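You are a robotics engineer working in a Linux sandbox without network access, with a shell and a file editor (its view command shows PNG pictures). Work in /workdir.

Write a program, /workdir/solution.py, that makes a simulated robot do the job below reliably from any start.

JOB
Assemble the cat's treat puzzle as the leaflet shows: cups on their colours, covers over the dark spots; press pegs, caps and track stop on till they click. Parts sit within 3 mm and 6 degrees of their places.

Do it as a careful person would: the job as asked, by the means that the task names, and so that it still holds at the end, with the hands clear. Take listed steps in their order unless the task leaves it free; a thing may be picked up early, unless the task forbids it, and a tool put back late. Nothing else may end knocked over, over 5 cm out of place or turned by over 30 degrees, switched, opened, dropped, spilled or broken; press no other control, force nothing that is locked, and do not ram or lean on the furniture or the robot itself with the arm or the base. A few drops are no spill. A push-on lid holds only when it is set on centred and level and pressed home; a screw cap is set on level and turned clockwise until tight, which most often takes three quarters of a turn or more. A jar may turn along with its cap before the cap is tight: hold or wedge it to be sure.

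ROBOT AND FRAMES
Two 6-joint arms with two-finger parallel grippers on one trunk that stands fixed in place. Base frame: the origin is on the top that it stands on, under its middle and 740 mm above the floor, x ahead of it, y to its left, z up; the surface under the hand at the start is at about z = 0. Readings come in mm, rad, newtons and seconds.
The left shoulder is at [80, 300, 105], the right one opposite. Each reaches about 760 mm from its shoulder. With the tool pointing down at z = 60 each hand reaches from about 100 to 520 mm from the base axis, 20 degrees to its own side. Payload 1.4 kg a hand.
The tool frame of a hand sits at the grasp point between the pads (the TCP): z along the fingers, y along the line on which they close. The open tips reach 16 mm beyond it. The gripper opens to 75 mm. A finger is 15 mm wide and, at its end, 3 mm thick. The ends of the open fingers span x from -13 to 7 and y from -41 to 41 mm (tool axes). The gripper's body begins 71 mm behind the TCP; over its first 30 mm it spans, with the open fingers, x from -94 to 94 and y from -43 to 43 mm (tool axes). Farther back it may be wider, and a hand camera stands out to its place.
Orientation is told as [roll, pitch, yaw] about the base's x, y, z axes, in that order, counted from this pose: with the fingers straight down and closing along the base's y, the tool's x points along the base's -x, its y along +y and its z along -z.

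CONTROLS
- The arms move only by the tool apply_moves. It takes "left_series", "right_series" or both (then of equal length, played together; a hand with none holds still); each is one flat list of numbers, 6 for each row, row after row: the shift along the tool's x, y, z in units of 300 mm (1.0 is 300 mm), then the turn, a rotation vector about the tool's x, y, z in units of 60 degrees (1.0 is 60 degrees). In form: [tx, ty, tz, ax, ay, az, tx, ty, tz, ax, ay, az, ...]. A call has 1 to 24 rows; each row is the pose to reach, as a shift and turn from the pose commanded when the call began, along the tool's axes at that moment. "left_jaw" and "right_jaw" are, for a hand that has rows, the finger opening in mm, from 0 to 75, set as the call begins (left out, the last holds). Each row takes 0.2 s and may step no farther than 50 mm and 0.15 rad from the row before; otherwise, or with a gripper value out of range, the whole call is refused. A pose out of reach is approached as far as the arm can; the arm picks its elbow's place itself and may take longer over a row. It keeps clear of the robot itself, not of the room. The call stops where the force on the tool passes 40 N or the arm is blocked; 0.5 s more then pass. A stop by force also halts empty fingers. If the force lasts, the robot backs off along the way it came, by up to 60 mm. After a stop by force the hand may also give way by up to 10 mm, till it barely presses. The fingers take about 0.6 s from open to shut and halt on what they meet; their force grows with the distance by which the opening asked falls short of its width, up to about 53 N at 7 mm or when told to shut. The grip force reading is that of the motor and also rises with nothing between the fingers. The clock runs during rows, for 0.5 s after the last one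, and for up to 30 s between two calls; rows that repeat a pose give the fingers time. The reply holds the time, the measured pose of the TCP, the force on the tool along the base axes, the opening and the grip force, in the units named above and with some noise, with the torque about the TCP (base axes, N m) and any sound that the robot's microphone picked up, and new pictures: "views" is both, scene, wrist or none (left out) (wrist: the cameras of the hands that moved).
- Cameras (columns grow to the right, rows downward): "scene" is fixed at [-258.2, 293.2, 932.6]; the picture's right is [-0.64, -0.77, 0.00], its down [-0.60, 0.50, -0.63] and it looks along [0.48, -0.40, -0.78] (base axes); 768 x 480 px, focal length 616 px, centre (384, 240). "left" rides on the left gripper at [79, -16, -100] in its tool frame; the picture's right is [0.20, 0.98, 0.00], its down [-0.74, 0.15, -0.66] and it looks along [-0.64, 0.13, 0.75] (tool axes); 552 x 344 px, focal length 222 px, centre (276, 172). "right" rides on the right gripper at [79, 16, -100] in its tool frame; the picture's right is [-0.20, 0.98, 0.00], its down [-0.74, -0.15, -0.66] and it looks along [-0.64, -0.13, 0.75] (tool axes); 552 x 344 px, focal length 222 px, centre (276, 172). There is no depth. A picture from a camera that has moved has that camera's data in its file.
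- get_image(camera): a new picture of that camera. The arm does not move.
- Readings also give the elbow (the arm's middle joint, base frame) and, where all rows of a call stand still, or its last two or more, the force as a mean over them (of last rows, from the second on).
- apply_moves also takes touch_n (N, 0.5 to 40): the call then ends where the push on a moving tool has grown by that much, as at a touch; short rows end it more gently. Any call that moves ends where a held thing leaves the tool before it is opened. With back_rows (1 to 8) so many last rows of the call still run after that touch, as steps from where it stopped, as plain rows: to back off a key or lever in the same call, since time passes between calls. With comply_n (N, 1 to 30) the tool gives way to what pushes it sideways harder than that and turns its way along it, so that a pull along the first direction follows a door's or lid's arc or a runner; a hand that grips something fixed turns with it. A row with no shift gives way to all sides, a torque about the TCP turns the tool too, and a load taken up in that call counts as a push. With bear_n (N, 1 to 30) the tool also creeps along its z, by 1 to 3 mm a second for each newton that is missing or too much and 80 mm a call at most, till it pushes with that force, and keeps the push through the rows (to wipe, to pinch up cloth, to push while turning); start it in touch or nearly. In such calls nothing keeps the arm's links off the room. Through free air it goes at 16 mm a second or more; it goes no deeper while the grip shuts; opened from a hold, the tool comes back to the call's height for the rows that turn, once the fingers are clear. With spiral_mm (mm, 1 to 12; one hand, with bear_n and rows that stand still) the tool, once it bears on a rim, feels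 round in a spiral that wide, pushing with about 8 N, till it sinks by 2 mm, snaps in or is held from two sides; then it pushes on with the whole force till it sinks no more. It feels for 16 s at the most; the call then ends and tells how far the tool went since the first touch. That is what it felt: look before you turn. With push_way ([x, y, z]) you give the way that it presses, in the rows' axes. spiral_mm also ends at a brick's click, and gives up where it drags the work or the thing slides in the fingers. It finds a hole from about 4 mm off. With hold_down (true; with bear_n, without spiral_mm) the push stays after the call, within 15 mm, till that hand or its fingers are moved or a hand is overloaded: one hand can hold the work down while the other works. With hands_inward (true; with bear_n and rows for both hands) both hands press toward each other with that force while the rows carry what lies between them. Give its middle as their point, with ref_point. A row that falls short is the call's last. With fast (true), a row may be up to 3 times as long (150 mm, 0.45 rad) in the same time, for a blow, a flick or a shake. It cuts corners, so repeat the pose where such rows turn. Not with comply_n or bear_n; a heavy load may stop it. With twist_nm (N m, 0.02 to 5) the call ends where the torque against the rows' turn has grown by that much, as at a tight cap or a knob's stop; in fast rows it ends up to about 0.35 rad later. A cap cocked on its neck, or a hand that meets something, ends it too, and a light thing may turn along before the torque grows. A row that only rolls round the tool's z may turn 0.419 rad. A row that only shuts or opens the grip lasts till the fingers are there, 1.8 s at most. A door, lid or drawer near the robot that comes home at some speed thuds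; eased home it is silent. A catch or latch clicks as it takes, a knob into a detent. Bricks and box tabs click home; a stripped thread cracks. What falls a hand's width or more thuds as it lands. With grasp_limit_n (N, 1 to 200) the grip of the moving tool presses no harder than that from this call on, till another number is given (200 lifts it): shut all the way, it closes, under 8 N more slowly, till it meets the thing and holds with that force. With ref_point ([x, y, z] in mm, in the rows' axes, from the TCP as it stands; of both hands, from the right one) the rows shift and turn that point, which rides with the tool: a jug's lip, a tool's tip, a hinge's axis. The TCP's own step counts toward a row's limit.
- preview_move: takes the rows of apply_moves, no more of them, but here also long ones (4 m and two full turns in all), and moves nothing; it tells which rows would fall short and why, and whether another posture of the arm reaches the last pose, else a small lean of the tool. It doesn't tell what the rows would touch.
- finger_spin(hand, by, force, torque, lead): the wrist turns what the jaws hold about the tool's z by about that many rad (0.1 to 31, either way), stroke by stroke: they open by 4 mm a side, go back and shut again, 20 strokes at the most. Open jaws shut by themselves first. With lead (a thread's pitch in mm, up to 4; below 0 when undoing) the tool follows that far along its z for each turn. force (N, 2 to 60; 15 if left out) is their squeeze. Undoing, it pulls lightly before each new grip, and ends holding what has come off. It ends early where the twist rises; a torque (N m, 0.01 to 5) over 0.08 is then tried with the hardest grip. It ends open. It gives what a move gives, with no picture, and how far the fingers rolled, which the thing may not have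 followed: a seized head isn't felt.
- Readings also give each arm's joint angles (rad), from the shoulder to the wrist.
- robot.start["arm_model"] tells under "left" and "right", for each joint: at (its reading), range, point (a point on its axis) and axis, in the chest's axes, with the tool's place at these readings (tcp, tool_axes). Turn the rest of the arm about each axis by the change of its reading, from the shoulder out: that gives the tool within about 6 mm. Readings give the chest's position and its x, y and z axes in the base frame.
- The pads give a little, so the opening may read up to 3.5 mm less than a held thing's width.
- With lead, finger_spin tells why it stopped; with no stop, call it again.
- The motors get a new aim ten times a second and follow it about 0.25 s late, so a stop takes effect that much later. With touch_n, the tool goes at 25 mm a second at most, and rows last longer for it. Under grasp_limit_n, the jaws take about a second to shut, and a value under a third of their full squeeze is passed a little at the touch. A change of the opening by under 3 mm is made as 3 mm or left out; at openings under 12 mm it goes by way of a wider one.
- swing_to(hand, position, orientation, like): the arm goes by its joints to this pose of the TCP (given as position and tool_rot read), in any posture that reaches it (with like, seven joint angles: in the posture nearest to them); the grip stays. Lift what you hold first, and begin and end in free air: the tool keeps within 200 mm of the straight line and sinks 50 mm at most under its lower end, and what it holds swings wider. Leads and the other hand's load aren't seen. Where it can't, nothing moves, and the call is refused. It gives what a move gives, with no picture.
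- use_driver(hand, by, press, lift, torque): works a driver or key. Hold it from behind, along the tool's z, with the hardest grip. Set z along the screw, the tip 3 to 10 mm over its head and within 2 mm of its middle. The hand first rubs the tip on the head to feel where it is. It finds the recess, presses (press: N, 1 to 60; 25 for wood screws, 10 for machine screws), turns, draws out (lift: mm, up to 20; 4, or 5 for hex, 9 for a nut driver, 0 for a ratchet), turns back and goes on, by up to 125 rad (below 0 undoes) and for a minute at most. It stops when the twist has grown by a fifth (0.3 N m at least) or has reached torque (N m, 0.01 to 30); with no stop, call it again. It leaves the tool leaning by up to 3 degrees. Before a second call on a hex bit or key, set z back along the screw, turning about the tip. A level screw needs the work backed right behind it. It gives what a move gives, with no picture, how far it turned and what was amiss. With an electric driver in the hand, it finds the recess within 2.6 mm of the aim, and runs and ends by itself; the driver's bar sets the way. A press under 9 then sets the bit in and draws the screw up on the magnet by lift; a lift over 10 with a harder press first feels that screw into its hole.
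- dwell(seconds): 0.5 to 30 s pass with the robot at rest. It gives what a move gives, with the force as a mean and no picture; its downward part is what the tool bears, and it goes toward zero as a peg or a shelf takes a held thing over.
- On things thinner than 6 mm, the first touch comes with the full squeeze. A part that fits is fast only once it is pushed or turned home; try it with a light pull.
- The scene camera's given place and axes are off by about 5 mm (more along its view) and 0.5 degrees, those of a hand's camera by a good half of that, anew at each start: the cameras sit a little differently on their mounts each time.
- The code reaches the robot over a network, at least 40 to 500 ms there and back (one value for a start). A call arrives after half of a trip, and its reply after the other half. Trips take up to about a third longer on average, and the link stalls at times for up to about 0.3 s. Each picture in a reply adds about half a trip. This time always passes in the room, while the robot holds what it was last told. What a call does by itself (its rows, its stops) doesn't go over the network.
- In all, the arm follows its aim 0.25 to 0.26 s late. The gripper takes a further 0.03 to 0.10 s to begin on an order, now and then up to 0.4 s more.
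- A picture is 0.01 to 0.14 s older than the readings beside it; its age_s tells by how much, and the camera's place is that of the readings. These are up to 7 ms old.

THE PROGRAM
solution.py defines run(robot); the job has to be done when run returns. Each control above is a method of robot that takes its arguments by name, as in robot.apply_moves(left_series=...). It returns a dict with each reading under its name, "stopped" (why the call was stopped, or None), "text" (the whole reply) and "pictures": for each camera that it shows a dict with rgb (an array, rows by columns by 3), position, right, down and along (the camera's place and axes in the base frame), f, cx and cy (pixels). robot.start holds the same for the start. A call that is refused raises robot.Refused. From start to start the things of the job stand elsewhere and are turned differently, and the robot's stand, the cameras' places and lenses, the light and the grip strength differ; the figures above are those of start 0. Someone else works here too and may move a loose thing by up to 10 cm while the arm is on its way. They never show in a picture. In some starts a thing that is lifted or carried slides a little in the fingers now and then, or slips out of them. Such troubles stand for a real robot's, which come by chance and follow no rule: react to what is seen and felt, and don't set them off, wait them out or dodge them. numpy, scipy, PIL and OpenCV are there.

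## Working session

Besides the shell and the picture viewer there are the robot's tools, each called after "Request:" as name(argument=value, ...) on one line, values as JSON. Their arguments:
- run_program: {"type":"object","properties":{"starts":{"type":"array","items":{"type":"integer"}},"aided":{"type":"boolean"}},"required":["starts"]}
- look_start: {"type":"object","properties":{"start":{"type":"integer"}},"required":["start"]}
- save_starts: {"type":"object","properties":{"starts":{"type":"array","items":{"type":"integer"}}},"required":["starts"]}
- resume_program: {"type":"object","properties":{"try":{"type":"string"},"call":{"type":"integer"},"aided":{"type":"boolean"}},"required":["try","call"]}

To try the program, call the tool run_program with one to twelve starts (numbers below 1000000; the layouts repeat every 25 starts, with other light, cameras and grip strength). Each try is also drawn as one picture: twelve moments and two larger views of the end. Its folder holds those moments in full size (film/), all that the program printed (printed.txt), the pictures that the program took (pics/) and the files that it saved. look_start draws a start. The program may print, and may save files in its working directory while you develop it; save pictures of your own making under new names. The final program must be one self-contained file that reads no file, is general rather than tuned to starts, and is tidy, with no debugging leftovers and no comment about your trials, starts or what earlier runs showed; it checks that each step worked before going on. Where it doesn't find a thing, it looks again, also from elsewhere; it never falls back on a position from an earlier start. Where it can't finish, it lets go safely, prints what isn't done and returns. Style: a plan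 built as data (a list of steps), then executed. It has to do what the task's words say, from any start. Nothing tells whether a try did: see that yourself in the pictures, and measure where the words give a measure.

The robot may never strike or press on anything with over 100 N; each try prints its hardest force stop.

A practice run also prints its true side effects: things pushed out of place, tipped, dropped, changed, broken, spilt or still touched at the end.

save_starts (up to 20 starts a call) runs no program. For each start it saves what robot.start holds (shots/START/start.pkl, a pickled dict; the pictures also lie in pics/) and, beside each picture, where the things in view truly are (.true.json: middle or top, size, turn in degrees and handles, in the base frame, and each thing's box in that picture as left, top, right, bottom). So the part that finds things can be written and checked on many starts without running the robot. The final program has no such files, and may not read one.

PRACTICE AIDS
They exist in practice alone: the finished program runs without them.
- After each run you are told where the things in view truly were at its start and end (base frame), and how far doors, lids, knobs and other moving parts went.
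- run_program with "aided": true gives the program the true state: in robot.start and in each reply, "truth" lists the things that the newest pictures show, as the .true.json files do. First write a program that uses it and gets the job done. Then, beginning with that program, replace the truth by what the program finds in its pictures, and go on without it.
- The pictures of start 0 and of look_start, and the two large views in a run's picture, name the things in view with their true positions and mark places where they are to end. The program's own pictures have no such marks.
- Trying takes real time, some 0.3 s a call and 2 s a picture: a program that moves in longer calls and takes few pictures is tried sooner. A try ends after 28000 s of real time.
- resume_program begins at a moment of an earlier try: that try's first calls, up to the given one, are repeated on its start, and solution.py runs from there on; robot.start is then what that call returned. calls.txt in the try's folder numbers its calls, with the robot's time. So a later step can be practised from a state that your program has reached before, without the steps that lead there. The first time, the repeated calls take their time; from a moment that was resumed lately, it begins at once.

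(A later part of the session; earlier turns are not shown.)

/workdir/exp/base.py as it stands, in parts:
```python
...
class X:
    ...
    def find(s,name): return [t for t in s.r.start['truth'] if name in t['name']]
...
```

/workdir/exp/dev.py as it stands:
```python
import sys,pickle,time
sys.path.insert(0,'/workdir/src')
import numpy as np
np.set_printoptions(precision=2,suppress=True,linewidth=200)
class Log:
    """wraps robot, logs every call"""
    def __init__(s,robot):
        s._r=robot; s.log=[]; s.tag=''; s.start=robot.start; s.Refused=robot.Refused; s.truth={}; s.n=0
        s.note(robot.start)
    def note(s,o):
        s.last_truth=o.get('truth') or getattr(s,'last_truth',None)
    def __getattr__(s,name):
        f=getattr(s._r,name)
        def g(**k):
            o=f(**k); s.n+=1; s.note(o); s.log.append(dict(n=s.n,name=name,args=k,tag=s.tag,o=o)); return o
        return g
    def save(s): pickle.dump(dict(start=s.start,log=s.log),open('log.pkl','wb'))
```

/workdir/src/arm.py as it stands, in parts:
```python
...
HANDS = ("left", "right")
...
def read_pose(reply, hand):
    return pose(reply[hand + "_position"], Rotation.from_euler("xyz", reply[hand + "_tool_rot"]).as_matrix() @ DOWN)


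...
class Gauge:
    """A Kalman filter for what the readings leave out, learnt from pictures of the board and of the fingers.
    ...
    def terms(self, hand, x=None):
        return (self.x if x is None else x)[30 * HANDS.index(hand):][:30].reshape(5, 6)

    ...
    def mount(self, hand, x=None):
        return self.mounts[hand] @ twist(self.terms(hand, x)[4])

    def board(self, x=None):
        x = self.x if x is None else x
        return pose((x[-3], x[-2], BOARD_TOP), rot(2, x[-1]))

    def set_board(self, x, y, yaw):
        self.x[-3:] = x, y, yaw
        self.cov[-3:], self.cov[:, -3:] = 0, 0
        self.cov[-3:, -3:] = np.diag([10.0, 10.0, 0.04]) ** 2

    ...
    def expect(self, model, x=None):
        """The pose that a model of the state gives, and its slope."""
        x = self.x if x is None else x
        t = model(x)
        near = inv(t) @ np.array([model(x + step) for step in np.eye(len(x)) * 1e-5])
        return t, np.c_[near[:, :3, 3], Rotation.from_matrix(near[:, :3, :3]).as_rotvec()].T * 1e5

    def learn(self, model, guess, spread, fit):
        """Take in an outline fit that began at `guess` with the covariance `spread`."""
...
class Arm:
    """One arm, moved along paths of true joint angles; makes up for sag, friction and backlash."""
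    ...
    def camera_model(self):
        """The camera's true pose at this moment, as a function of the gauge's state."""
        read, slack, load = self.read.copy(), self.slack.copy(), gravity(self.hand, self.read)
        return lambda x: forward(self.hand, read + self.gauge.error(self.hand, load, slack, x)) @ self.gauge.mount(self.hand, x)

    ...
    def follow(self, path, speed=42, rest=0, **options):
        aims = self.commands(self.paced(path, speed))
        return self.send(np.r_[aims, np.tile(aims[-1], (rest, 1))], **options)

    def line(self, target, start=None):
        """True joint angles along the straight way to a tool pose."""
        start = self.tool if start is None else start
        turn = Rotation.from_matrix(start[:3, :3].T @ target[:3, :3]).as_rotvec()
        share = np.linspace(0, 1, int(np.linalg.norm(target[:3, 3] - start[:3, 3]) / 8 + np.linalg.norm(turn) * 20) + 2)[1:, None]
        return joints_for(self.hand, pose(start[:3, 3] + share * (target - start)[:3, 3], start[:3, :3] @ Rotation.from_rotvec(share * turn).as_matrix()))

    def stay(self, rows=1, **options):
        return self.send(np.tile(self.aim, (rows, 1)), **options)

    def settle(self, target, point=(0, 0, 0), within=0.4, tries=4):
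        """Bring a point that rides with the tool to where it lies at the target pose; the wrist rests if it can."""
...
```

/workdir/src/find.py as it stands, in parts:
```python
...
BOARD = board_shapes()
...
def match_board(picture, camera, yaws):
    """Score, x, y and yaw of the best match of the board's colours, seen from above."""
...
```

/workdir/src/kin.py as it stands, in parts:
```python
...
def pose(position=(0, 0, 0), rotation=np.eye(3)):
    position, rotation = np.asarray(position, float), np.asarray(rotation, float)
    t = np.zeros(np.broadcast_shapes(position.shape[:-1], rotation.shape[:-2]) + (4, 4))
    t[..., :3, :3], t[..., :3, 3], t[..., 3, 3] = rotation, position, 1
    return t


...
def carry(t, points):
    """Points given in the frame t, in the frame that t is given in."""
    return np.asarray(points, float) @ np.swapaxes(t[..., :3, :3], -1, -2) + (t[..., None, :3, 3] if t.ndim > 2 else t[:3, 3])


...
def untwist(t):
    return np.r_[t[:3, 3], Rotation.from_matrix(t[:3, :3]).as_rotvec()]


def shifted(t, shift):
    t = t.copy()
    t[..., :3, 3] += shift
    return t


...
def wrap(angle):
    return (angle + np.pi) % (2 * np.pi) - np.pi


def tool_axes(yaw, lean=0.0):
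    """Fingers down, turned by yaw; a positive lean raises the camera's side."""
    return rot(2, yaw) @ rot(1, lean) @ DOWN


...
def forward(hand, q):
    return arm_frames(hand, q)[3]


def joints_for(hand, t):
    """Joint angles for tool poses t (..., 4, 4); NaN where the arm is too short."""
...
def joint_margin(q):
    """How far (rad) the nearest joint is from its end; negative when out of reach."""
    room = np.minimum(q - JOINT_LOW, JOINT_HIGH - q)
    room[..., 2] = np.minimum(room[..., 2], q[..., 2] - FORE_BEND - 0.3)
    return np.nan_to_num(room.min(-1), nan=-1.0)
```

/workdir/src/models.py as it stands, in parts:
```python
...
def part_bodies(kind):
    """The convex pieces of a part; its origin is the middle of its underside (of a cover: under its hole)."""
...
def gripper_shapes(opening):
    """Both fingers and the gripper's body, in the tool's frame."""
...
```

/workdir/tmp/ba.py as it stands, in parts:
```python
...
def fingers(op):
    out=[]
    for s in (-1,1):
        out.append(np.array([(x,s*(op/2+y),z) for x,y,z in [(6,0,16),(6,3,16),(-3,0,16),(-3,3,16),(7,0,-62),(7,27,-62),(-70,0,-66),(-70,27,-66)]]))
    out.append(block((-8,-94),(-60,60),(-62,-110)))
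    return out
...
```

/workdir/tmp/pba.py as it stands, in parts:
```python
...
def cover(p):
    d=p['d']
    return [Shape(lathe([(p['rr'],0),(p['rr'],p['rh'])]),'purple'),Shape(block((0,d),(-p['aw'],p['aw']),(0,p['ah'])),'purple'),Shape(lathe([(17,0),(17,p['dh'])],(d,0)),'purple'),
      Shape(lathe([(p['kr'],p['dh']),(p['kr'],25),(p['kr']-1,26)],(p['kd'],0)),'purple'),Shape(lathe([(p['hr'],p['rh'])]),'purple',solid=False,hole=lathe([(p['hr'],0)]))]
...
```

```bash
cd /workdir; cat > src/world.py <<'EOF'
from find import *

# ---------------------------------------------------------------- what is known of the table
COLOURS = {"slider": "teal", "stop": "black", "cover": "purple", "cap": "white", "peg": "orange"}


class Part:
    """A loose part: its pose in the base frame, or in the board's frame once it is mounted."""

    def __init__(self, kind, colour, t=None):
        self.kind, self.colour, self.t = kind, colour, t
        self.shapes = [Shape(points, colour) for points in part_bodies(kind)]
        self.mounted = False


def in_own_axes(t, shift, turn):
    """A covariance in the pose's own axes, from standard deviations along and about the outer axes."""
    axes = np.kron(np.eye(2), t[:3, :3])
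    return axes.T @ np.diag(np.r_[np.broadcast_to(shift, 3), np.broadcast_to(turn, 3)] ** 2) @ axes


class World:
    def __init__(self, robot):
        self.robot = robot
        self.gauge = Gauge(robot.start)
        self.arms = {hand: Arm(robot, hand, self.gauge) for hand in HANDS}
        self.parts = []

    def picture(self, arm, held=()):
        """The hand's newest picture, with the gripper and what it holds masked out."""
        if arm.hand not in arm.reply["pictures"]:
            arm.stay(look=True)
        picture = Picture(arm.reply["pictures"][arm.hand])
        picture.model = arm.camera_model()
        tool = inv(self.gauge.mount(arm.hand))
        picture.gripper = cv2.dilate(picture.cover([carry(tool, s.points) for s in gripper_shapes(arm.opening)]), np.ones((5, 5), np.uint8))
        picture.hidden = cv2.dilate(picture.gripper | picture.cover([carry(tool, points) for points in held]), np.ones((7, 7), np.uint8))
        return picture

    def sight_fingers(self, arm, picture):
        """Learn where the camera sits from where it sees the fingers."""
        def model(x):
            return inv(self.gauge.mount(arm.hand, x))

        guess, slope = self.gauge.expect(model)
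        spread = slope @ self.gauge.cov @ slope.T
        fit = fit_outline(picture, gripper_shapes(arm.opening), guess, spread, (10, 6, 4, 2.5, 2), hidden=0 * picture.hidden, noise=2.5)
        if fit.share > 0.55:
            self.gauge.learn(model, guess, spread, fit)
        return fit

    def sight_board(self, picture, search=False):
        """Learn from the board's outline in a hand's picture; with `search`, find it by its colours first."""
        def model(x):
            return inv(picture.model(x)) @ self.gauge.board(x)

        shapes = BOARD + [Shape(carry(p.t, s.points), p.colour, weight=0) for p in self.parts if p.mounted for s in p.shapes]
        guess, slope = self.gauge.expect(model)
        spread = slope @ self.gauge.cov @ slope.T
        start, reaches = guess, (6, 4, 2.5, 2)
        if search:
            camera = picture.model(self.gauge.x)
            _, x, y, yaw = match_board(picture, camera, self.gauge.x[-1] + deg(np.arange(-12, 13, 3)))
            start, reaches = inv(camera) @ pose((x, y, BOARD_TOP), rot(2, yaw)), (12, 9, 6, 4, 2.5, 2)
        fit = fit_outline(picture, shapes, guess, spread, reaches, start)
        if fit.agree >= 60 and fit.share > 0.45:
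            self.gauge.learn(model, guess, spread, fit)
        return fit

    def sight_part(self, picture, part, t, shift, turn, reach=0):
        """Fit a part near the pose t (base frame), given how far off that may be."""
        def model(x):
            return inv(picture.model(x)) @ t

        guess, slope = self.gauge.expect(model)
        spread = slope @ self.gauge.cov @ slope.T + in_own_axes(t, shift, turn)
        start = slide_onto_edges(picture, part.shapes, guess, reach, picture.gripper) if reach else guess
        fit = fit_outline(picture, part.shapes, guess, spread, (5, 3, 2, 2), start, picture.gripper)
        fit.pose = picture.model(self.gauge.x) @ fit.t
        return fit
EOF
cat > exp/ex.py <<'EOF'
import sys; sys.path.insert(0,'/workdir/exp')
from dev import *
from world import *
from PIL import Image
def overlay(pic,items,name,sc=2,crop=None):
    im=cv2.resize((pic.rgb*255).astype(np.uint8),None,fx=sc,fy=sc,interpolation=cv2.INTER_CUBIC)
    for S,t,hid in items:
        pts,n,o=outline(pic,S,t,hid)
        for p in pic.project(carry(t,pts)): cv2.circle(im,tuple(np.round((p+.5)*sc-.5).astype(int).tolist()),0,(255,0,255),-1)
    Image.fromarray(im[::-1,::-1]).save(name)
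def hop(arm,T,z=120,**k):
    def up(T):
        for zz in np.arange(max(z,T[2,3]),T[2,3]-1,-5):
            U=T.copy();U[2,3]=zz
            if joint_margin(joints_for(arm.hand,U))>0.04: return U
        return T
    a,b=up(arm.tool),up(T)
    p1=arm.line(a); qb=joints_for(arm.hand,b)
    return arm.follow(np.r_[p1,np.linspace(p1[-1],qb,30),arm.line(T,b)],**k)
def view_pose(cam_at,target,mount,yaw,lean):
    R=tool_axes(yaw,lean); C=R@mount[:3,:3]
    d=cam_at; c=np.array(target,float)-C[:,2]*d
    return pose(c-R@mount[:3,3],R)
def calibrate(W,hand,n=5,say=True):
    arm=W.arms[hand]; g=W.gauge; B=g.board(); rng=np.random.default_rng(0); cands=[]
    for _ in range(1500):
        T=view_pose(rng.uniform(200,320),carry(B,[rng.uniform(-90,90),rng.uniform(-30,30),0]),g.mount(hand),rng.uniform(-np.pi,np.pi),rng.uniform(-.3,.6))
        q=joints_for(hand,T)
        if joint_margin(q)>0.08 and T[2,3]>100 and T[0,3]<480 and np.hypot(*T[:2,3])>200 and np.hypot(*(T[:2,3]-ARM_BASE[hand]))>200: cands.append((q,T))
    Q=np.array([c[0] for c in cands]); pick=[np.linalg.norm(Q-np.median(Q,0),axis=1).argmin()]
    while len(pick)<n: pick.append(np.min([np.linalg.norm((Q-Q[i])*[1,1,1,1,1,.5],axis=1) for i in pick],0).argmax())
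    for k,i in enumerate(pick):
        hop(arm,cands[i][1],rest=1,look=True,jaw=75); P=W.picture(arm); ff=W.sight_fingers(arm,P); P=W.picture(arm)
        before=arm.tool; f=W.sight_board(P,search=k<2); d=untwist(inv(before)@arm.tool)
        if say: print('cal',k,'fing %.2f'%ff.share,'board',f.agree,f.seen,'corr',d[:3].round(1),np.degrees(d[3:]).round(1),'miss',(before[:3,3]-cands[i][1][:3,3]).round(1))
def setup(robot):
    r=Log(robot); W=World(r); P=Picture(robot.start['pictures']['scene'])
    b=match_board(P,P.place,deg(np.arange(0,360,8))); b=match_board(P,P.place,b[3]+deg(np.arange(-6,7,2))); W.gauge.set_board(*b[1:])
    return r,W
def truth_pose(t,kind):
    yaw=deg(t['yaw']); c=np.array(t['centre'],float)
    if t['tilt']<5:
        T=pose((c[0],c[1],t['foot_top_z'][0]),rot(2,yaw))
        return T@pose((-23,0,0)) if kind=='cover' else T
    return None
GRIP={'slider':(0,0,23),'cover':(44,0,18.5),'cap':(0,0,11.5),'peg':(0,0,23),'stop':(0,0,32),'cup':(0,0,36)}
def hold_for(kind,phi,lean,pad=(-1,0,8)):
    R=tool_axes(phi,lean); return pose(np.array(GRIP[kind],float)-R@np.array(pad,float),R)
def best_phi(hand,kind,Ts,lean=0,prefer=None):
    ph=deg(np.arange(0,360,5)); m=[]
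    for p in ph: m.append(min(joint_margin(joints_for(hand,shifted(T@hold_for(kind,p,lean),[0,0,z]))) for T in Ts for z in (0,45)))
    m=np.minimum(m,0.15)
    if prefer is not None: m=m-0.01*np.abs(wrap(ph-prefer))
    return ph[np.argmax(m)],max(m)
def pick(W,arm,part,hold,opening=40,limit=200,name='p'):
    hop(arm,shifted(part.t@hold,[0,0,45]),rest=1,look=True,jaw=opening); P=W.picture(arm)
    f=W.sight_part(P,part,part.t,(10,10,.5),(.005,.005,.2),reach=25); print(name,'part',f.agree,f.seen,(f.pose[:3,3]-part.t[:3,3]).round(1)); overlay(P,[(part.shapes,f.t,P.gripper)],name+'_pre.png')
    G=f.pose@hold; arm.follow(arm.line(shifted(G,[0,0,15])),speed=20); e=arm.settle(shifted(G,[0,0,15]),(0,0,10),within=1)
    arm.follow(arm.line(G),speed=10); e=arm.settle(G,(0,0,10),within=.7); 
    arm.stay(5,jaw=0,grasp_limit_n=limit,look=True); print(' at',round(e,1),'open',arm.opening,'force',arm.reply[arm.hand+'_grip_force'],(arm.tool[:3,3]-G[:3,3]).round(1))
    held=inv(arm.tool)@f.pose
    arm.follow(arm.line(shifted(G,[0,0,45])),speed=20,rest=1,look=True)
    return sight_held(W,arm,part,held,name+'_held')[0]
def sight_held(W,arm,part,held,name,shift=(1.5,1.5,.7),turn=(.03,.03,.05)):
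    P=W.picture(arm,[carry(held,s.points) for s in part.shapes]); tool=inv(W.gauge.mount(arm.hand))
    f=fit_outline(P,part.shapes,tool@held,np.r_[shift,turn],(6,4,2.5,2),hidden=P.gripper)
    new=inv(tool)@f.t; d=untwist(inv(held)@new); print(' held',f.agree,f.seen,d[:3].round(1),np.degrees(d[3:]).round(1),end='')
    fb=W.sight_board(P); print(' board',fb.agree,fb.seen)
    overlay(P,[(part.shapes,f.t,P.gripper),(BOARD,fb.t,P.hidden)],name+'.png'); return new,P
def where(W,arm,held):
    t=inv(W.gauge.board())@arm.tool@held; return np.r_[t[:3,3],np.degrees(Rotation.from_matrix(t[:3,:3]).as_euler('xyz'))].round(1)
EOF
cat > solution.py <<'EOF'
import sys; sys.path.insert(0,'/workdir/exp')
from ex import *
def run(robot):
    r,W=setup(robot); arm=W.arms['right']
    try:
        calibrate(W,'right'); print('board',W.gauge.x[-3:]*[1,1,57.3]); print(W.gauge.terms('right')*1000)
        t=[t for t in robot.start['truth'] if t['name']=='teal slider' and t['centre'][0]==170][0]
        part=Part('slider','teal',truth_pose(t,'slider')); B=W.gauge.board()
        best=max((best_phi('right','slider',[part.t,B@pose((25,-64,0),rot(2,a)),B@pose((-127,-64,0),rot(2,a))])[::-1],a) for a in (0,np.pi)); print(best)
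        phi,a=best[0][1],best[1]
        held=pick(W,arm,part,hold_for('slider',phi,0))
        goal=lambda u,z: W.gauge.board()@pose((u,-64,z),rot(2,a))@inv(held)
        hop(arm,goal(26,20),rest=1,look=True); held,_=sight_held(W,arm,part,held,'a1'); print(where(W,arm,held))
        arm.follow(arm.line(goal(26,2)),speed=10); arm.settle(goal(26,2),held[:3,3]); held,_=sight_held(W,arm,part,held,'a2'); print(where(W,arm,held))
        arm.settle(goal(24,.3),held[:3,3]); print(where(W,arm,held))
        for u in (10,-10,-60,-127):
            arm.follow(arm.line(goal(u,0)),speed=6,rest=1,look=True); held,_=sight_held(W,arm,part,held,'s%d'%u); print(u,where(W,arm,held),arm.reply['right_ft_force'],arm.reply['stopped'])
        arm.stay(3,jaw=35); arm.follow(arm.line(shifted(arm.tool,[0,0,50])),speed=20,rest=1,look=True)
    finally: r.save()
EOF
```

```text
(no output)
```

Request:
run_program(starts=[0], aided=true)

```text
start 0: the program ran to its end; ended at 90 s after 37 calls; force stops 0; side effects: none; picture: runs/010_start0/film.png
truly, at the start (base frame, mm): puzzle board middle [325.0, -200.0, 23.0], turned -90.0 degrees; red treat cup middle [58.0, 75.0, 22.0], turned 88.0 degrees; yellow treat cup middle [503.0, 11.0, 22.0], turned -72.0 degrees; green treat cup middle [233.0, 141.0, 22.0], turned 90.0 degrees; blue treat cup middle [144.0, -18.0, 22.0], turned 26.0 degrees; teal slider middle [238.0, -711.0, 16.0], turned 152.0 degrees; teal slider middle [170.0, -337.0, 16.0], turned 128.0 degrees; teal slider middle [63.0, -487.0, 16.0], turned 159.0 degrees; swivel cover middle [443.0, 115.0, 13.0], turned -150.0 degrees; swivel cover middle [328.0, 57.0, 13.0], turned -36.0 degrees; track stop middle [172.0, -427.0, 10.0], turned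 -31.0 degrees; pivot cap middle [413.0, 192.0, 9.0], turned -30.0 degrees; pivot cap middle [286.0, 191.0, 9.0], turned -172.0 degrees; orange peg middle [485.0, -554.0, 8.0], turned 124.0 degrees; orange peg middle [506.0, -664.0, 8.0], turned -130.0 degrees; orange peg middle [477.0, -392.0, 8.0], turned 68.0 degrees
truly, at the end (base frame, mm): puzzle board middle [325.0, -200.0, 23.0], turned -90.0 degrees; red treat cup middle [58.0, 75.0, 22.0], turned 88.0 degrees; yellow treat cup middle [503.0, 11.0, 22.0], turned -72.0 degrees; green treat cup middle [233.0, 141.0, 22.0], turned 90.0 degrees; blue treat cup middle [144.0, -18.0, 22.0], turned 26.0 degrees; teal slider middle [170.0, -337.0, 16.0], turned 128.0 degrees; teal slider middle [63.0, -487.0, 16.0], turned 159.0 degrees; swivel cover middle [443.0, 115.0, 13.0], turned -150.0 degrees; swivel cover middle [328.0, 57.0, 13.0], turned -36.0 degrees; track stop middle [172.0, -427.0, 10.0], turned -31.0 degrees; pivot cap middle [413.0, 192.0, 9.0], turned -30.0 degrees; pivot cap middle [286.0, 191.0, 9.0], turned -172.0 degrees; orange peg middle [485.0, -554.0, 8.0], turned 124.0 degrees; orange peg middle [477.0, -392.0, 8.0], turned 68.0 degrees; orange peg middle [321.0, -471.0, 8.0], turned 57.0 degrees; orange peg middle [427.0, -605.0, 8.0], turned -50.0 degrees
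cal 0 fing 0.87 board 1007 1056 corr [ 1.5 -2.5 -5. ] [-0.8  1.7  1.3] miss [-1.5  0.8  0.1]
cal 1 fing 0.83 board 620 659 corr [-2.5  3.1  0.7] [-0.  -0.1 -0.2] miss [-0.4 -0.6  0.6]
cal 2 fing 0.84 board 325 469 corr [-0.6 -1.2 -0.4] [-0.1 -0.3  0.4] miss [ 0.5 -1.4 -1.8]
cal 3 fing 0.84 board 562 674 corr [-0.7  1.3  0.5] [-0.3 -0.1  0.5] miss [-1.4 -1.   0.3]
cal 4 fing 0.73 board 552 748 corr [ 1.3  0.4 -1. ] [-0.1  0.3 -0.2] miss [0.4 0.7 0.9]
board [ 315.76 -200.66  269.53]
[[  -20.49    -4.85    -3.3     32.29    34.21    10.88]
 [   -0.       0.04     2.64     9.12    -9.09     0.  ]
 [    2.31     0.44     0.27     0.34     0.51     1.63]
 [    0.91    -1.      -1.42    -0.44     1.7     -0.11]
 [-2445.21   853.57 -3676.66    -4.19     4.58     2.67]]
((np.float64(0.15), np.float64(3.5779249665883754)), 3.141592653589793)
p part 62 83 [-11.4  -1.8  -0.3]
 at 47.4 open 0.0 force 40.7 [14.8 -2.8 44.9]
 held 10 84 [-0.   0.1  0. ] [-0.  -0.  -0.1] board 363 448
 held 0 85 [-0. -0. -0.] [-0. -0.  0.] board 287 296
[ 52.5 -21.1  59.4  -2.9  -2.9 179.1]
 held 0 84 [ 0. -0. -0.] [-0.  0.  0.] board 291 300
[ 49.  -23.   36.6  -7.7   0.3 178.5]
[ 31.  -49.6  13.4  -2.8   0.1 179.1]
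 held 0 84 [ 0.  0. -0.] [-0.  0.  0.] board 484 503
10 [  9.9 -55.    9.   -1.5  -2.  178.8] [0.0, -0.9, 1.1] None
 held 0 83 [-0. -0. -0.] [-0.  0.  0.] board 484 504
-10 [ -6.8 -59.    7.   -0.8  -1.9 178.6] [-0.6, 0.1, -0.1] None
 held 0 83 [-0. -0.  0.] [-0.  0.  0.] board 703 736
-60 [-52.2 -55.2  11.2  -0.9  -2.4 178.8] [-1.2, -0.9, -1.1] None
 held 0 83 [-0. -0. -0.] [-0.  0. -0.] board 772 822
-127 [-115.8  -54.2   16.7   -0.5   -3.   178.7] [-1.6, -1.1, -2.0] None
```

```bash
cd /workdir; cat > tmp/lg.py <<'EOF'
import sys,pickle; sys.path.insert(0,'/workdir/exp')
from ex import *
def load(run):
    import glob
    return pickle.load(open(sorted(glob.glob(f'/workdir/runs/{run}*/log.pkl'))[-1],'rb'))
def extra(o):
    keys=('clock','left_','right_','chest','right joints','left joints')
    return ' / '.join(l for l in o['text'].split('\n') if not l.startswith(keys))
if __name__=='__main__':
    L=load(sys.argv[1])['log']; a,b=int(sys.argv[2]),int(sys.argv[3])
    for e in L[a-1:b]:
        h='left' if 'left_series' in e['args'] or e['args'].get('hand')=='left' else 'right'; o=e['o']
        if 'clock' not in o: print(e['n'],e['name']); continue
        s=np.reshape(e['args'].get(h+'_series',np.zeros(6)),(-1,6))
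        print(e['n'],e['tag'],h[0],len(s),(s[-1]*[300,300,300,60,60,60]).round(1),o[h+'_position'],joints_for(h,read_pose(o,h)),o[h+'_ft_force'],o[h+'_opening'],o['stopped'] or '',extra(o)[:300])
EOF
python3 tmp/lg.py 010 5 20
```

```text
5  r 12 [-241.1  -28.8  -20.1   -1.3   24.7  -68.2] [383.4, -202.3, 190.3] [ 0.52  0.1   1.52  1.43 -0.21 -1.9 ] [-1.8, -1.7, -2.2] 75.2  
6  r 24 [-52.6  57.2  36.8 -22.7 -31.1 170.9] [316.8, -215.2, 141.5] [ 0.05 -0.09  1.9   1.13  0.28  0.66] [2.2, 0.9, 1.3] 75.2  
7  r 13 [-52.9  14.2 -12.  -11.8   9.3  84.5] [365.1, -235.5, 156.1] [-0.18 -0.2   2.1   0.97  0.53  1.95] [0.4, 1.2, 0.7] 75.2  
8  r 17 [-200.8 -113.8  -43.3   31.5  -26.1  -90.8] [178.5, -344.5, 78.9] [-0.34 -0.43  2.34  1.2  -0.04  0.1 ] [1.6, 0.7, 1.1] 40.0  
9  r 3 [11.  -3.3 30.3 -1.  -1.   0.9] [178.4, -344.4, 78.8] [-0.34 -0.43  2.34  1.2  -0.04  0.1 ] [-0.1, 1.5, 1.3] 40.0  right hand out of reach, approached as far as the arm can: row 1 (row 1: the arm would meet the robot's body; short by 7.0 mm and 0.017 rad)
10  r 2 [ 1.5 -1.3  2.2 -0.  -1.  -0.4] [178.3, -344.4, 78.8] [-0.34 -0.43  2.34  1.2  -0.04  0.1 ] [0.3, 0.1, 1.1] 40.0  right hand out of reach, approached as far as the arm can: row 1 (row 1: the arm would meet the robot's body; short by 3.0 mm and 0.017 rad)
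11  r 2 [-0.1 -2.6  2.6  0.  -1.   0. ] [178.3, -344.4, 78.7] [-0.34 -0.43  2.34  1.2  -0.04  0.1 ] [0.1, -0.3, 0.5] 40.0  right hand out of reach, approached as far as the arm can: row 1 (row 1: the arm would meet the robot's body; short by 4.0 mm and 0.017 rad)
12  r 2 [-0.  -2.6  2.7  0.1 -1.   0. ] [178.2, -344.4, 78.7] [-0.34 -0.43  2.34  1.2  -0.04  0.1 ] [-0.6, 0.4, 0.7] 40.0  right hand out of reach, approached as far as the arm can: row 1 (row 1: the arm would meet the robot's body; short by 4.0 mm and 0.017 rad)
13  r 2 [ 0.1 -2.6  2.7  0.1 -1.   0. ] [178.2, -344.4, 78.6] [-0.34 -0.43  2.34  1.2  -0.04  0.1 ] [0.2, 0.0, 1.2] 40.0  right hand out of reach, approached as far as the arm can: row 1 (row 1: the arm would meet the robot's body; short by 4.0 mm and 0.017 rad)
14  r 6 [ 3.4 -2.3 19.8 -0.2  0.8  0.4] [181.4, -347.7, 76.6] [-0.35 -0.41  2.34  1.18 -0.04  0.09] [2.3, 1.6, 0.7] 40.0  right hand out of reach, approached as far as the arm can: row 5 (row 5: the arm would meet the robot's body; short by 16.0 mm and 0.035 rad)
15  r 2 [ 0.6 -1.3  0.1  0.1 -2.4 -0.4] [181.7, -347.9, 76.5] [-0.35 -0.41  2.34  1.18 -0.04  0.09] [1.0, 0.4, 0.1] 40.0  
16  r 2 [ 0.2 -2.6  2.6  0.2 -1.  -0. ] [181.7, -347.9, 76.4] [-0.35 -0.41  2.34  1.18 -0.04  0.09] [1.7, 0.7, 1.3] 40.0  right hand out of reach, approached as far as the arm can: row 1 (row 1: the arm would meet the robot's body; short by 3.0 mm and 0.017 rad)
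17  r 2 [ 0.3 -2.5  2.7 -0.1 -1.   0.5] [181.6, -347.9, 76.4] [-0.35 -0.41  2.34  1.18 -0.04  0.09] [1.1, 0.8, 0.8] 40.0  right hand out of reach, approached as far as the arm can: row 1 (row 1: the arm would meet the robot's body; short by 3.0 mm and 0.017 rad)
18  r 2 [ 0.2 -1.5  2.7 -0.2 -1.  -0. ] [181.6, -347.8, 76.3] [-0.35 -0.41  2.34  1.18 -0.04  0.09] [0.5, 0.7, 0.5] 40.0  right hand out of reach, approached as far as the arm can: row 2 (row 2: the arm would meet the robot's body; short by 3.0 mm and 0.017 rad)
19  r 5 [ 0.  0.  0. -0.  0. -0.] [181.4, -347.9, 76.3] [-0.35 -0.41  2.34  1.18 -0.04  0.09] [1.0, 0.7, 0.7] 0.0  
20  r 3 [ -8.   -4.7 -37.2   0.1  -1.1   0.5] [185.7, -353.3, 110.9] [-0.38 -0.41  2.2   1.3  -0.04  0.08] [-0.1, 1.0, -0.5] 0.0  
```

View /workdir/runs/010_start0/p_pre.png

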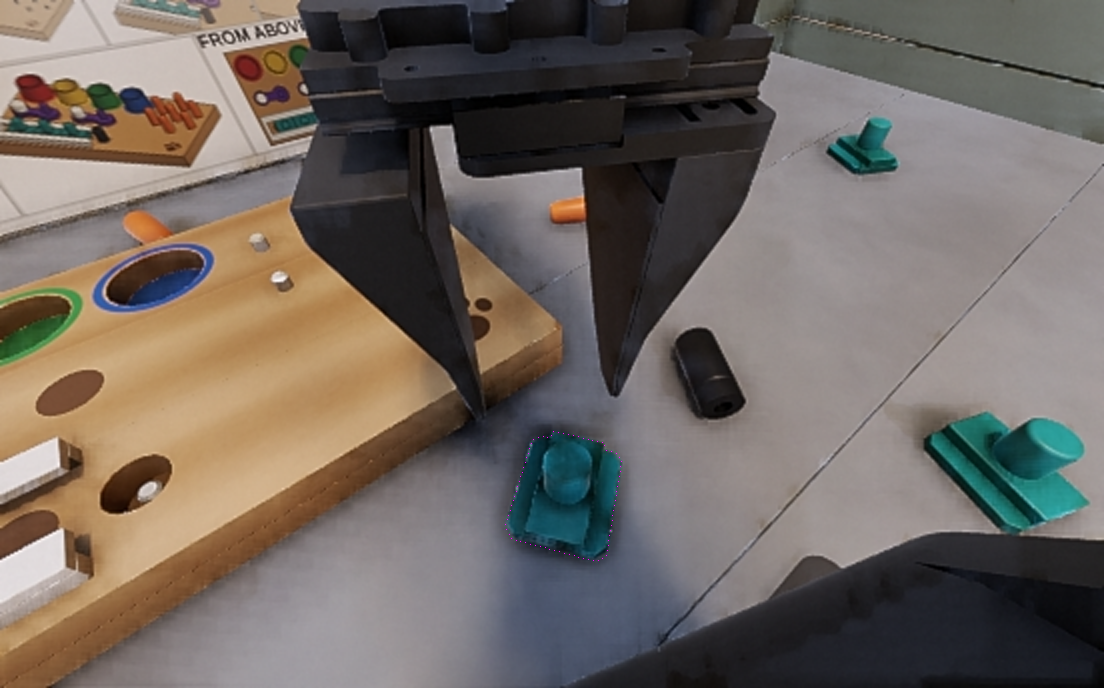

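```bash
cd /workdir
cat > solution.py <<'EOF'
import sys; sys.path.insert(0,'/workdir/exp')
from ex import *
import os
def run(robot):
    seed=int(os.getcwd().split('start')[-1]); rng=np.random.default_rng(seed)
    r,W=setup(robot); hand=HANDS[seed%2]; other=HANDS[1-seed%2]; arm=W.arms[hand]; sg=1 if other=='left' else -1
    o=W.arms[other]; o.follow(np.linspace(o.q,[sg*1.4,0,1.6,1.3,0,0],20))
    home=np.array([0,0.1,1.4,1.3,0,0.]); arm.follow(np.linspace(arm.q,home,20)); out=[]
    C=inv(forward(hand,arm.aim))
    while len(out)<450:
        c=ARM_BASE[hand] if rng.random()<.6 else np.zeros(2)
        a=rng.uniform(-np.pi,np.pi); p=np.r_[c+rng.uniform(30,230)*np.array([np.cos(a),np.sin(a)]),rng.uniform(10,200)*rng.random()**.5+8]
        T=pose(p,tool_axes(rng.uniform(-np.pi,np.pi),deg(rng.uniform(-60,50))*rng.random()**.5)); q=joints_for(hand,T)
        if joint_margin(q)<0.05: continue
        via=home.copy(); via[0]=q[0]*(1 if c[0] else rng.uniform(.3,1)); via[5]=q[5]
        if c[0] and q[0]*sg>0.8: via[0]*=rng.uniform(.3,1)
        Q=np.r_[np.linspace(arm.aim,via,7)[1:],np.linspace(via,q,19)[1:]]
        rows=[untwist(t)/np.repeat([300,np.pi/3],3) for t in C@forward(hand,Q)]
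        try: o=robot.preview_move(**{hand+'_series':np.ravel(rows).tolist()})
        except robot.Refused as e: continue
        out.append((hand,Q,o['text']))
    pickle.dump(out,open('prev.pkl','wb'))
    for o in out[:4]: print(o[2][:600])
EOF
```

```text
(no output)
```

Request:
run_program(starts=[0,1,10,11], aided=true)

```text
start 0: the program ran to its end; ended at 161 s after 452 calls; force stops 0; side effects: none; picture: runs/011_start0/film.png
truly, at the start (base frame, mm): puzzle board middle [325.0, -200.0, 23.0], turned -90.0 degrees; red treat cup middle [58.0, 75.0, 22.0], turned 88.0 degrees; yellow treat cup middle [503.0, 11.0, 22.0], turned -72.0 degrees; green treat cup middle [233.0, 141.0, 22.0], turned 90.0 degrees; blue treat cup middle [144.0, -18.0, 22.0], turned 26.0 degrees; teal slider middle [238.0, -711.0, 16.0], turned 152.0 degrees; teal slider middle [170.0, -337.0, 16.0], turned 128.0 degrees; teal slider middle [63.0, -487.0, 16.0], turned 159.0 degrees; swivel cover middle [443.0, 115.0, 13.0], turned -150.0 degrees; swivel cover middle [328.0, 57.0, 13.0], turned -36.0 degrees; track stop middle [172.0, -427.0, 10.0], turned -31.0 degrees; pivot cap middle [413.0, 192.0, 9.0], turned -30.0 degrees; pivot cap middle [286.0, 191.0, 9.0], turned -172.0 degrees; orange peg middle [485.0, -554.0, 8.0], turned 124.0 degrees; orange peg middle [506.0, -664.0, 8.0], turned -130.0 degrees; orange peg middle [477.0, -392.0, 8.0], turned 68.0 degrees
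truly, at the end (base frame, mm): puzzle board middle [325.0, -200.0, 23.0], turned -90.0 degrees; red treat cup middle [58.0, 75.0, 22.0], turned 88.0 degrees; yellow treat cup middle [503.0, 11.0, 22.0], turned -72.0 degrees; green treat cup middle [233.0, 141.0, 22.0], turned 90.0 degrees; blue treat cup middle [144.0, -18.0, 22.0], turned 26.0 degrees; teal slider middle [238.0, -711.0, 16.0], turned 152.0 degrees; teal slider middle [170.0, -337.0, 16.0], turned 128.0 degrees; teal slider middle [63.0, -487.0, 16.0], turned 159.0 degrees; swivel cover middle [443.0, 115.0, 13.0], turned -150.0 degrees; swivel cover middle [328.0, 57.0, 13.0], turned -36.0 degrees; track stop middle [172.0, -427.0, 10.0], turned -31.0 degrees; pivot cap middle [413.0, 192.0, 9.0], turned -30.0 degrees; pivot cap middle [286.0, 191.0, 9.0], turned -172.0 degrees; orange peg middle [485.0, -554.0, 8.0], turned 124.0 degrees; orange peg middle [506.0, -664.0, 8.0], turned -130.0 degrees; orange peg middle [477.0, -392.0, 8.0], turned 68.0 degrees
left hand would fall short: row 10, 11, 12, 13, 14, 15, 16, 17, 18, 19, 20, 21, 22, 23, 24 (row 10: joint 4 at its end (1 is at the shoulder); short by 8.0 mm and 3.316 rad; no clear posture reaches the last pose from here)
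left hand would fall short: row 21, 22, 23, 24 (row 21: the arm would meet the robot's body; short by 9.0 mm and 0.0 rad; no clear posture reaches the last pose from here)
left hand would fall short: row 6, 7, 8, 9, 10, 11, 12, 13, 14, 15, 16, 17, 18, 19, 20, 21, 22, 23, 24 (row 6: the arm would meet the robot's body; short by 9.0 mm and 0.017 rad; no clear posture reaches the last pose from here; it does with the tool turned by [-0.07, -0.227, 0.087] rad about the base axes)
left hand would fall short: row 14, 16, 17, 18, 19, 20, 21, 22, 23, 24 (row 14: the arm would meet the robot's body; short by 20.0 mm and 5.725 rad; no clear posture reaches the last pose from here; it does with the tool turned by [0.07, -0.244, -0.07] rad about the base axes)

start 1: the program ran to its end; ended at 57 s after 452 calls; force stops 0; side effects: none; picture: runs/011_start1/film.png
truly, at the start (base frame, mm): puzzle board middle [325.0, 0.0, 23.0], turned -90.0 degrees; red treat cup middle [306.0, 478.0, 22.0], turned -130.0 degrees; yellow treat cup middle [496.0, 470.0, 22.0], turned -162.0 degrees; green treat cup middle [246.0, 364.0, 22.0], turned 15.0 degrees; blue treat cup middle [74.0, 108.0, 22.0], turned 90.0 degrees; teal slider middle [160.0, 114.0, 16.0], turned 89.0 degrees; teal slider middle [344.0, -317.0, 16.0], turned -108.0 degrees; teal slider middle [437.0, -446.0, 16.0], turned 18.0 degrees; swivel cover middle [557.0, 205.0, 13.0], turned 88.0 degrees; swivel cover middle [217.0, 251.0, 13.0], turned 151.0 degrees; track stop middle [447.0, -231.0, 10.0], turned -58.0 degrees; pivot cap middle [399.0, 435.0, 9.0], turned -130.0 degrees; pivot cap middle [609.0, 297.0, 9.0], turned 67.0 degrees; orange peg middle [188.0, -27.0, 8.0],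 turned -168.0 degrees; orange peg middle [206.0, -276.0, 8.0], turned -75.0 degrees; orange peg middle [466.0, -343.0, 8.0], turned 9.0 degrees
truly, at the end (base frame, mm): puzzle board middle [325.0, 0.0, 23.0], turned -90.0 degrees; red treat cup middle [306.0, 478.0, 22.0], turned -130.0 degrees; yellow treat cup middle [496.0, 470.0, 22.0], turned -162.0 degrees; green treat cup middle [246.0, 364.0, 22.0], turned 15.0 degrees; blue treat cup middle [74.0, 108.0, 22.0], turned 90.0 degrees; teal slider middle [160.0, 114.0, 16.0], turned 89.0 degrees; teal slider middle [344.0, -317.0, 16.0], turned -108.0 degrees; teal slider middle [437.0, -446.0, 16.0], turned 18.0 degrees; swivel cover middle [557.0, 205.0, 13.0], turned 88.0 degrees; swivel cover middle [217.0, 251.0, 13.0], turned 151.0 degrees; track stop middle [447.0, -231.0, 10.0], turned -58.0 degrees; pivot cap middle [399.0, 435.0, 9.0], turned -130.0 degrees; pivot cap middle [609.0, 297.0, 9.0], turned 67.0 degrees; orange peg middle [188.0, -27.0, 8.0], turned -168.0 degrees; orange peg middle [206.0, -276.0, 8.0], turned -75.0 degrees; orange peg middle [466.0, -343.0, 8.0], turned 9.0 degrees
right hand would fall short: row 22, 23, 24 (row 22: the arm would meet the robot's body; short by 6.0 mm and 0.0 rad; no clear posture reaches the last pose from here)
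every row is in reach
right hand would fall short: row 23, 24 (row 23: the arm would meet the robot's body; short by 7.0 mm and 0.035 rad; no clear posture reaches the last pose from here; it does with the tool turned by [0.07, 0.262, 0.0] rad about the base axes)
right hand would fall short: row 6, 7, 8, 9, 10, 11, 12, 13, 14, 15, 16, 17, 18, 19, 20, 21, 22, 23, 24 (row 6: joint 4 at its end (1 is at the shoulder); short by 82.0 mm and 3.979 rad; no clear posture reaches the last pose from here)

start 10: the program ran to its end; ended at 85 s after 452 calls; force stops 0; side effects: none; picture: runs/011_start10/film.png
truly, at the start (base frame, mm): puzzle board middle [325.0, -200.0, 23.0], turned -90.0 degrees; red treat cup middle [256.0, 116.0, 22.0], turned 91.0 degrees; yellow treat cup middle [435.0, 49.0, 22.0], turned 65.0 degrees; green treat cup middle [64.0, 132.0, 22.0], turned 136.0 degrees; blue treat cup middle [168.0, -72.0, 22.0], turned 15.0 degrees; teal slider middle [469.0, -284.0, 16.0], turned -107.0 degrees; teal slider middle [110.0, -620.0, 16.0], turned -36.0 degrees; swivel cover middle [326.0, 309.0, 13.0], turned -81.0 degrees; swivel cover middle [537.0, 188.0, 13.0], turned -11.0 degrees; track stop middle [318.0, -475.0, 10.0], turned 115.0 degrees; pivot cap middle [500.0, 99.0, 9.0], turned -123.0 degrees; pivot cap middle [351.0, 127.0, 9.0], turned 163.0 degrees; orange peg middle [409.0, -486.0, 8.0], turned -52.0 degrees; orange peg middle [288.0, -616.0, 8.0], turned -133.0 degrees; orange peg middle [149.0, -517.0, 8.0], turned -134.0 degrees; orange peg middle [203.0, -422.0, 8.0], turned -120.0 degrees
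truly, at the end (base frame, mm): puzzle board middle [325.0, -200.0, 23.0], turned -90.0 degrees; red treat cup middle [256.0, 116.0, 22.0], turned 91.0 degrees; yellow treat cup middle [435.0, 49.0, 22.0], turned 65.0 degrees; green treat cup middle [64.0, 132.0, 22.0], turned 136.0 degrees; teal slider middle [144.0, -246.0, 16.0], turned -142.0 degrees; teal slider middle [469.0, -284.0, 16.0], turned -107.0 degrees; teal slider middle [110.0, -620.0, 16.0], turned -36.0 degrees; swivel cover middle [326.0, 309.0, 13.0], turned -81.0 degrees; swivel cover middle [537.0, 188.0, 13.0], turned -11.0 degrees; track stop middle [318.0, -475.0, 10.0], turned 115.0 degrees; pivot cap middle [500.0, 99.0, 9.0], turned -123.0 degrees; pivot cap middle [351.0, 127.0, 9.0], turned 163.0 degrees; orange peg middle [409.0, -486.0, 8.0], turned -52.0 degrees; orange peg middle [288.0, -616.0, 8.0], turned -133.0 degrees; orange peg middle [110.0, -461.0, 8.0], turned 97.0 degrees; orange peg middle [463.0, -130.0, 8.0], turned 59.0 degrees
every row is in reach
left hand would fall short: row 20, 21, 22, 23, 24 (row 20: the arm would meet the robot's body; short by 9.0 mm and 0.0 rad; no clear posture reaches the last pose from here)
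left hand would fall short: row 21, 22, 23, 24 (row 21: the arm would meet the robot's body; short by 12.0 mm and 0.07 rad; no clear posture reaches the last pose from here; it does with the tool turned by [-0.454, 0.192, -0.175] rad about the base axes)
left hand would fall short: row 22, 23, 24 (row 22: the arm would meet the robot's body; short by 7.0 mm and 0.017 rad; no clear posture reaches the last pose from here; it does with the tool turned by [0.07, 0.244, -0.07] rad about the base axes)

start 11: the program ran to its end; ended at 129 s after 452 calls; force stops 0; side effects: none; picture: runs/011_start11/film.png
truly, at the start (base frame, mm): puzzle board middle [325.0, 200.0, 23.0], turned -90.0 degrees; yellow treat cup middle [449.0, 454.0, 22.0], turned 130.0 degrees; green treat cup middle [143.0, 187.0, 22.0], turned 111.0 degrees; blue treat cup middle [343.0, 512.0, 22.0], turned 75.0 degrees; teal slider middle [517.0, -26.0, 16.0], turned -20.0 degrees; teal slider middle [270.0, -264.0, 16.0], turned -76.0 degrees; teal slider middle [131.0, -109.0, 16.0], turned -8.0 degrees; swivel cover middle [101.0, 580.0, 13.0], turned 76.0 degrees; track stop middle [354.0, -60.0, 10.0], turned 115.0 degrees; pivot cap middle [191.0, 347.0, 9.0], turned -87.0 degrees; pivot cap middle [378.0, 579.0, 9.0], turned -136.0 degrees; orange peg middle [111.0, 39.0, 8.0], turned 87.0 degrees; orange peg middle [136.0, 122.0, 8.0], turned 90.0 degrees; orange peg middle [228.0, -26.0, 8.0], turned -119.0 degrees; orange peg middle [168.0, -176.0, 8.0], turned 137.0 degrees; orange peg middle [482.0, 249.0, 8.0], turned -48.0 degrees
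truly, at the end (base frame, mm): puzzle board middle [325.0, 200.0, 23.0], turned -90.0 degrees; yellow treat cup middle [449.0, 454.0, 22.0], turned 130.0 degrees; green treat cup middle [143.0, 187.0, 22.0], turned 111.0 degrees; blue treat cup middle [343.0, 512.0, 22.0], turned 75.0 degrees; teal slider middle [517.0, -26.0, 16.0], turned -20.0 degrees; teal slider middle [270.0, -264.0, 16.0], turned -76.0 degrees; teal slider middle [131.0, -109.0, 16.0], turned -8.0 degrees; swivel cover middle [101.0, 580.0, 13.0], turned 76.0 degrees; swivel cover middle [180.0, 424.0, 13.0], turned -17.0 degrees; track stop middle [354.0, -60.0, 10.0], turned 115.0 degrees; pivot cap middle [191.0, 347.0, 9.0], turned -87.0 degrees; pivot cap middle [378.0, 579.0, 9.0], turned -136.0 degrees; orange peg middle [111.0, 39.0, 8.0], turned 87.0 degrees; orange peg middle [136.0, 122.0, 8.0], turned 90.0 degrees; orange peg middle [228.0, -26.0, 8.0], turned -119.0 degrees; orange peg middle [168.0, -176.0, 8.0], turned 137.0 degrees
right hand would fall short: row 19, 20, 21, 22, 23, 24 (row 19: the arm would meet the robot's body; short by 17.0 mm and 0.07 rad; no clear posture reaches the last pose from here)
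every row is in reach
right hand would fall short: row 18, 19, 20, 21, 22, 23, 24 (row 18: the arm would meet the robot's body; short by 12.0 mm and 0.035 rad; no clear posture reaches the last pose from here; it does with the tool turned by [-0.367, 0.367, 0.087] rad about the base axes)
right hand would fall short: row 20, 21, 22, 23, 24 (row 20: the arm would meet the robot's body; short by 12.0 mm and 0.035 rad; no clear posture reaches the last pose from here; it does with the tool turned by [-0.122, 0.227, -0.07] rad about the base axes)
```

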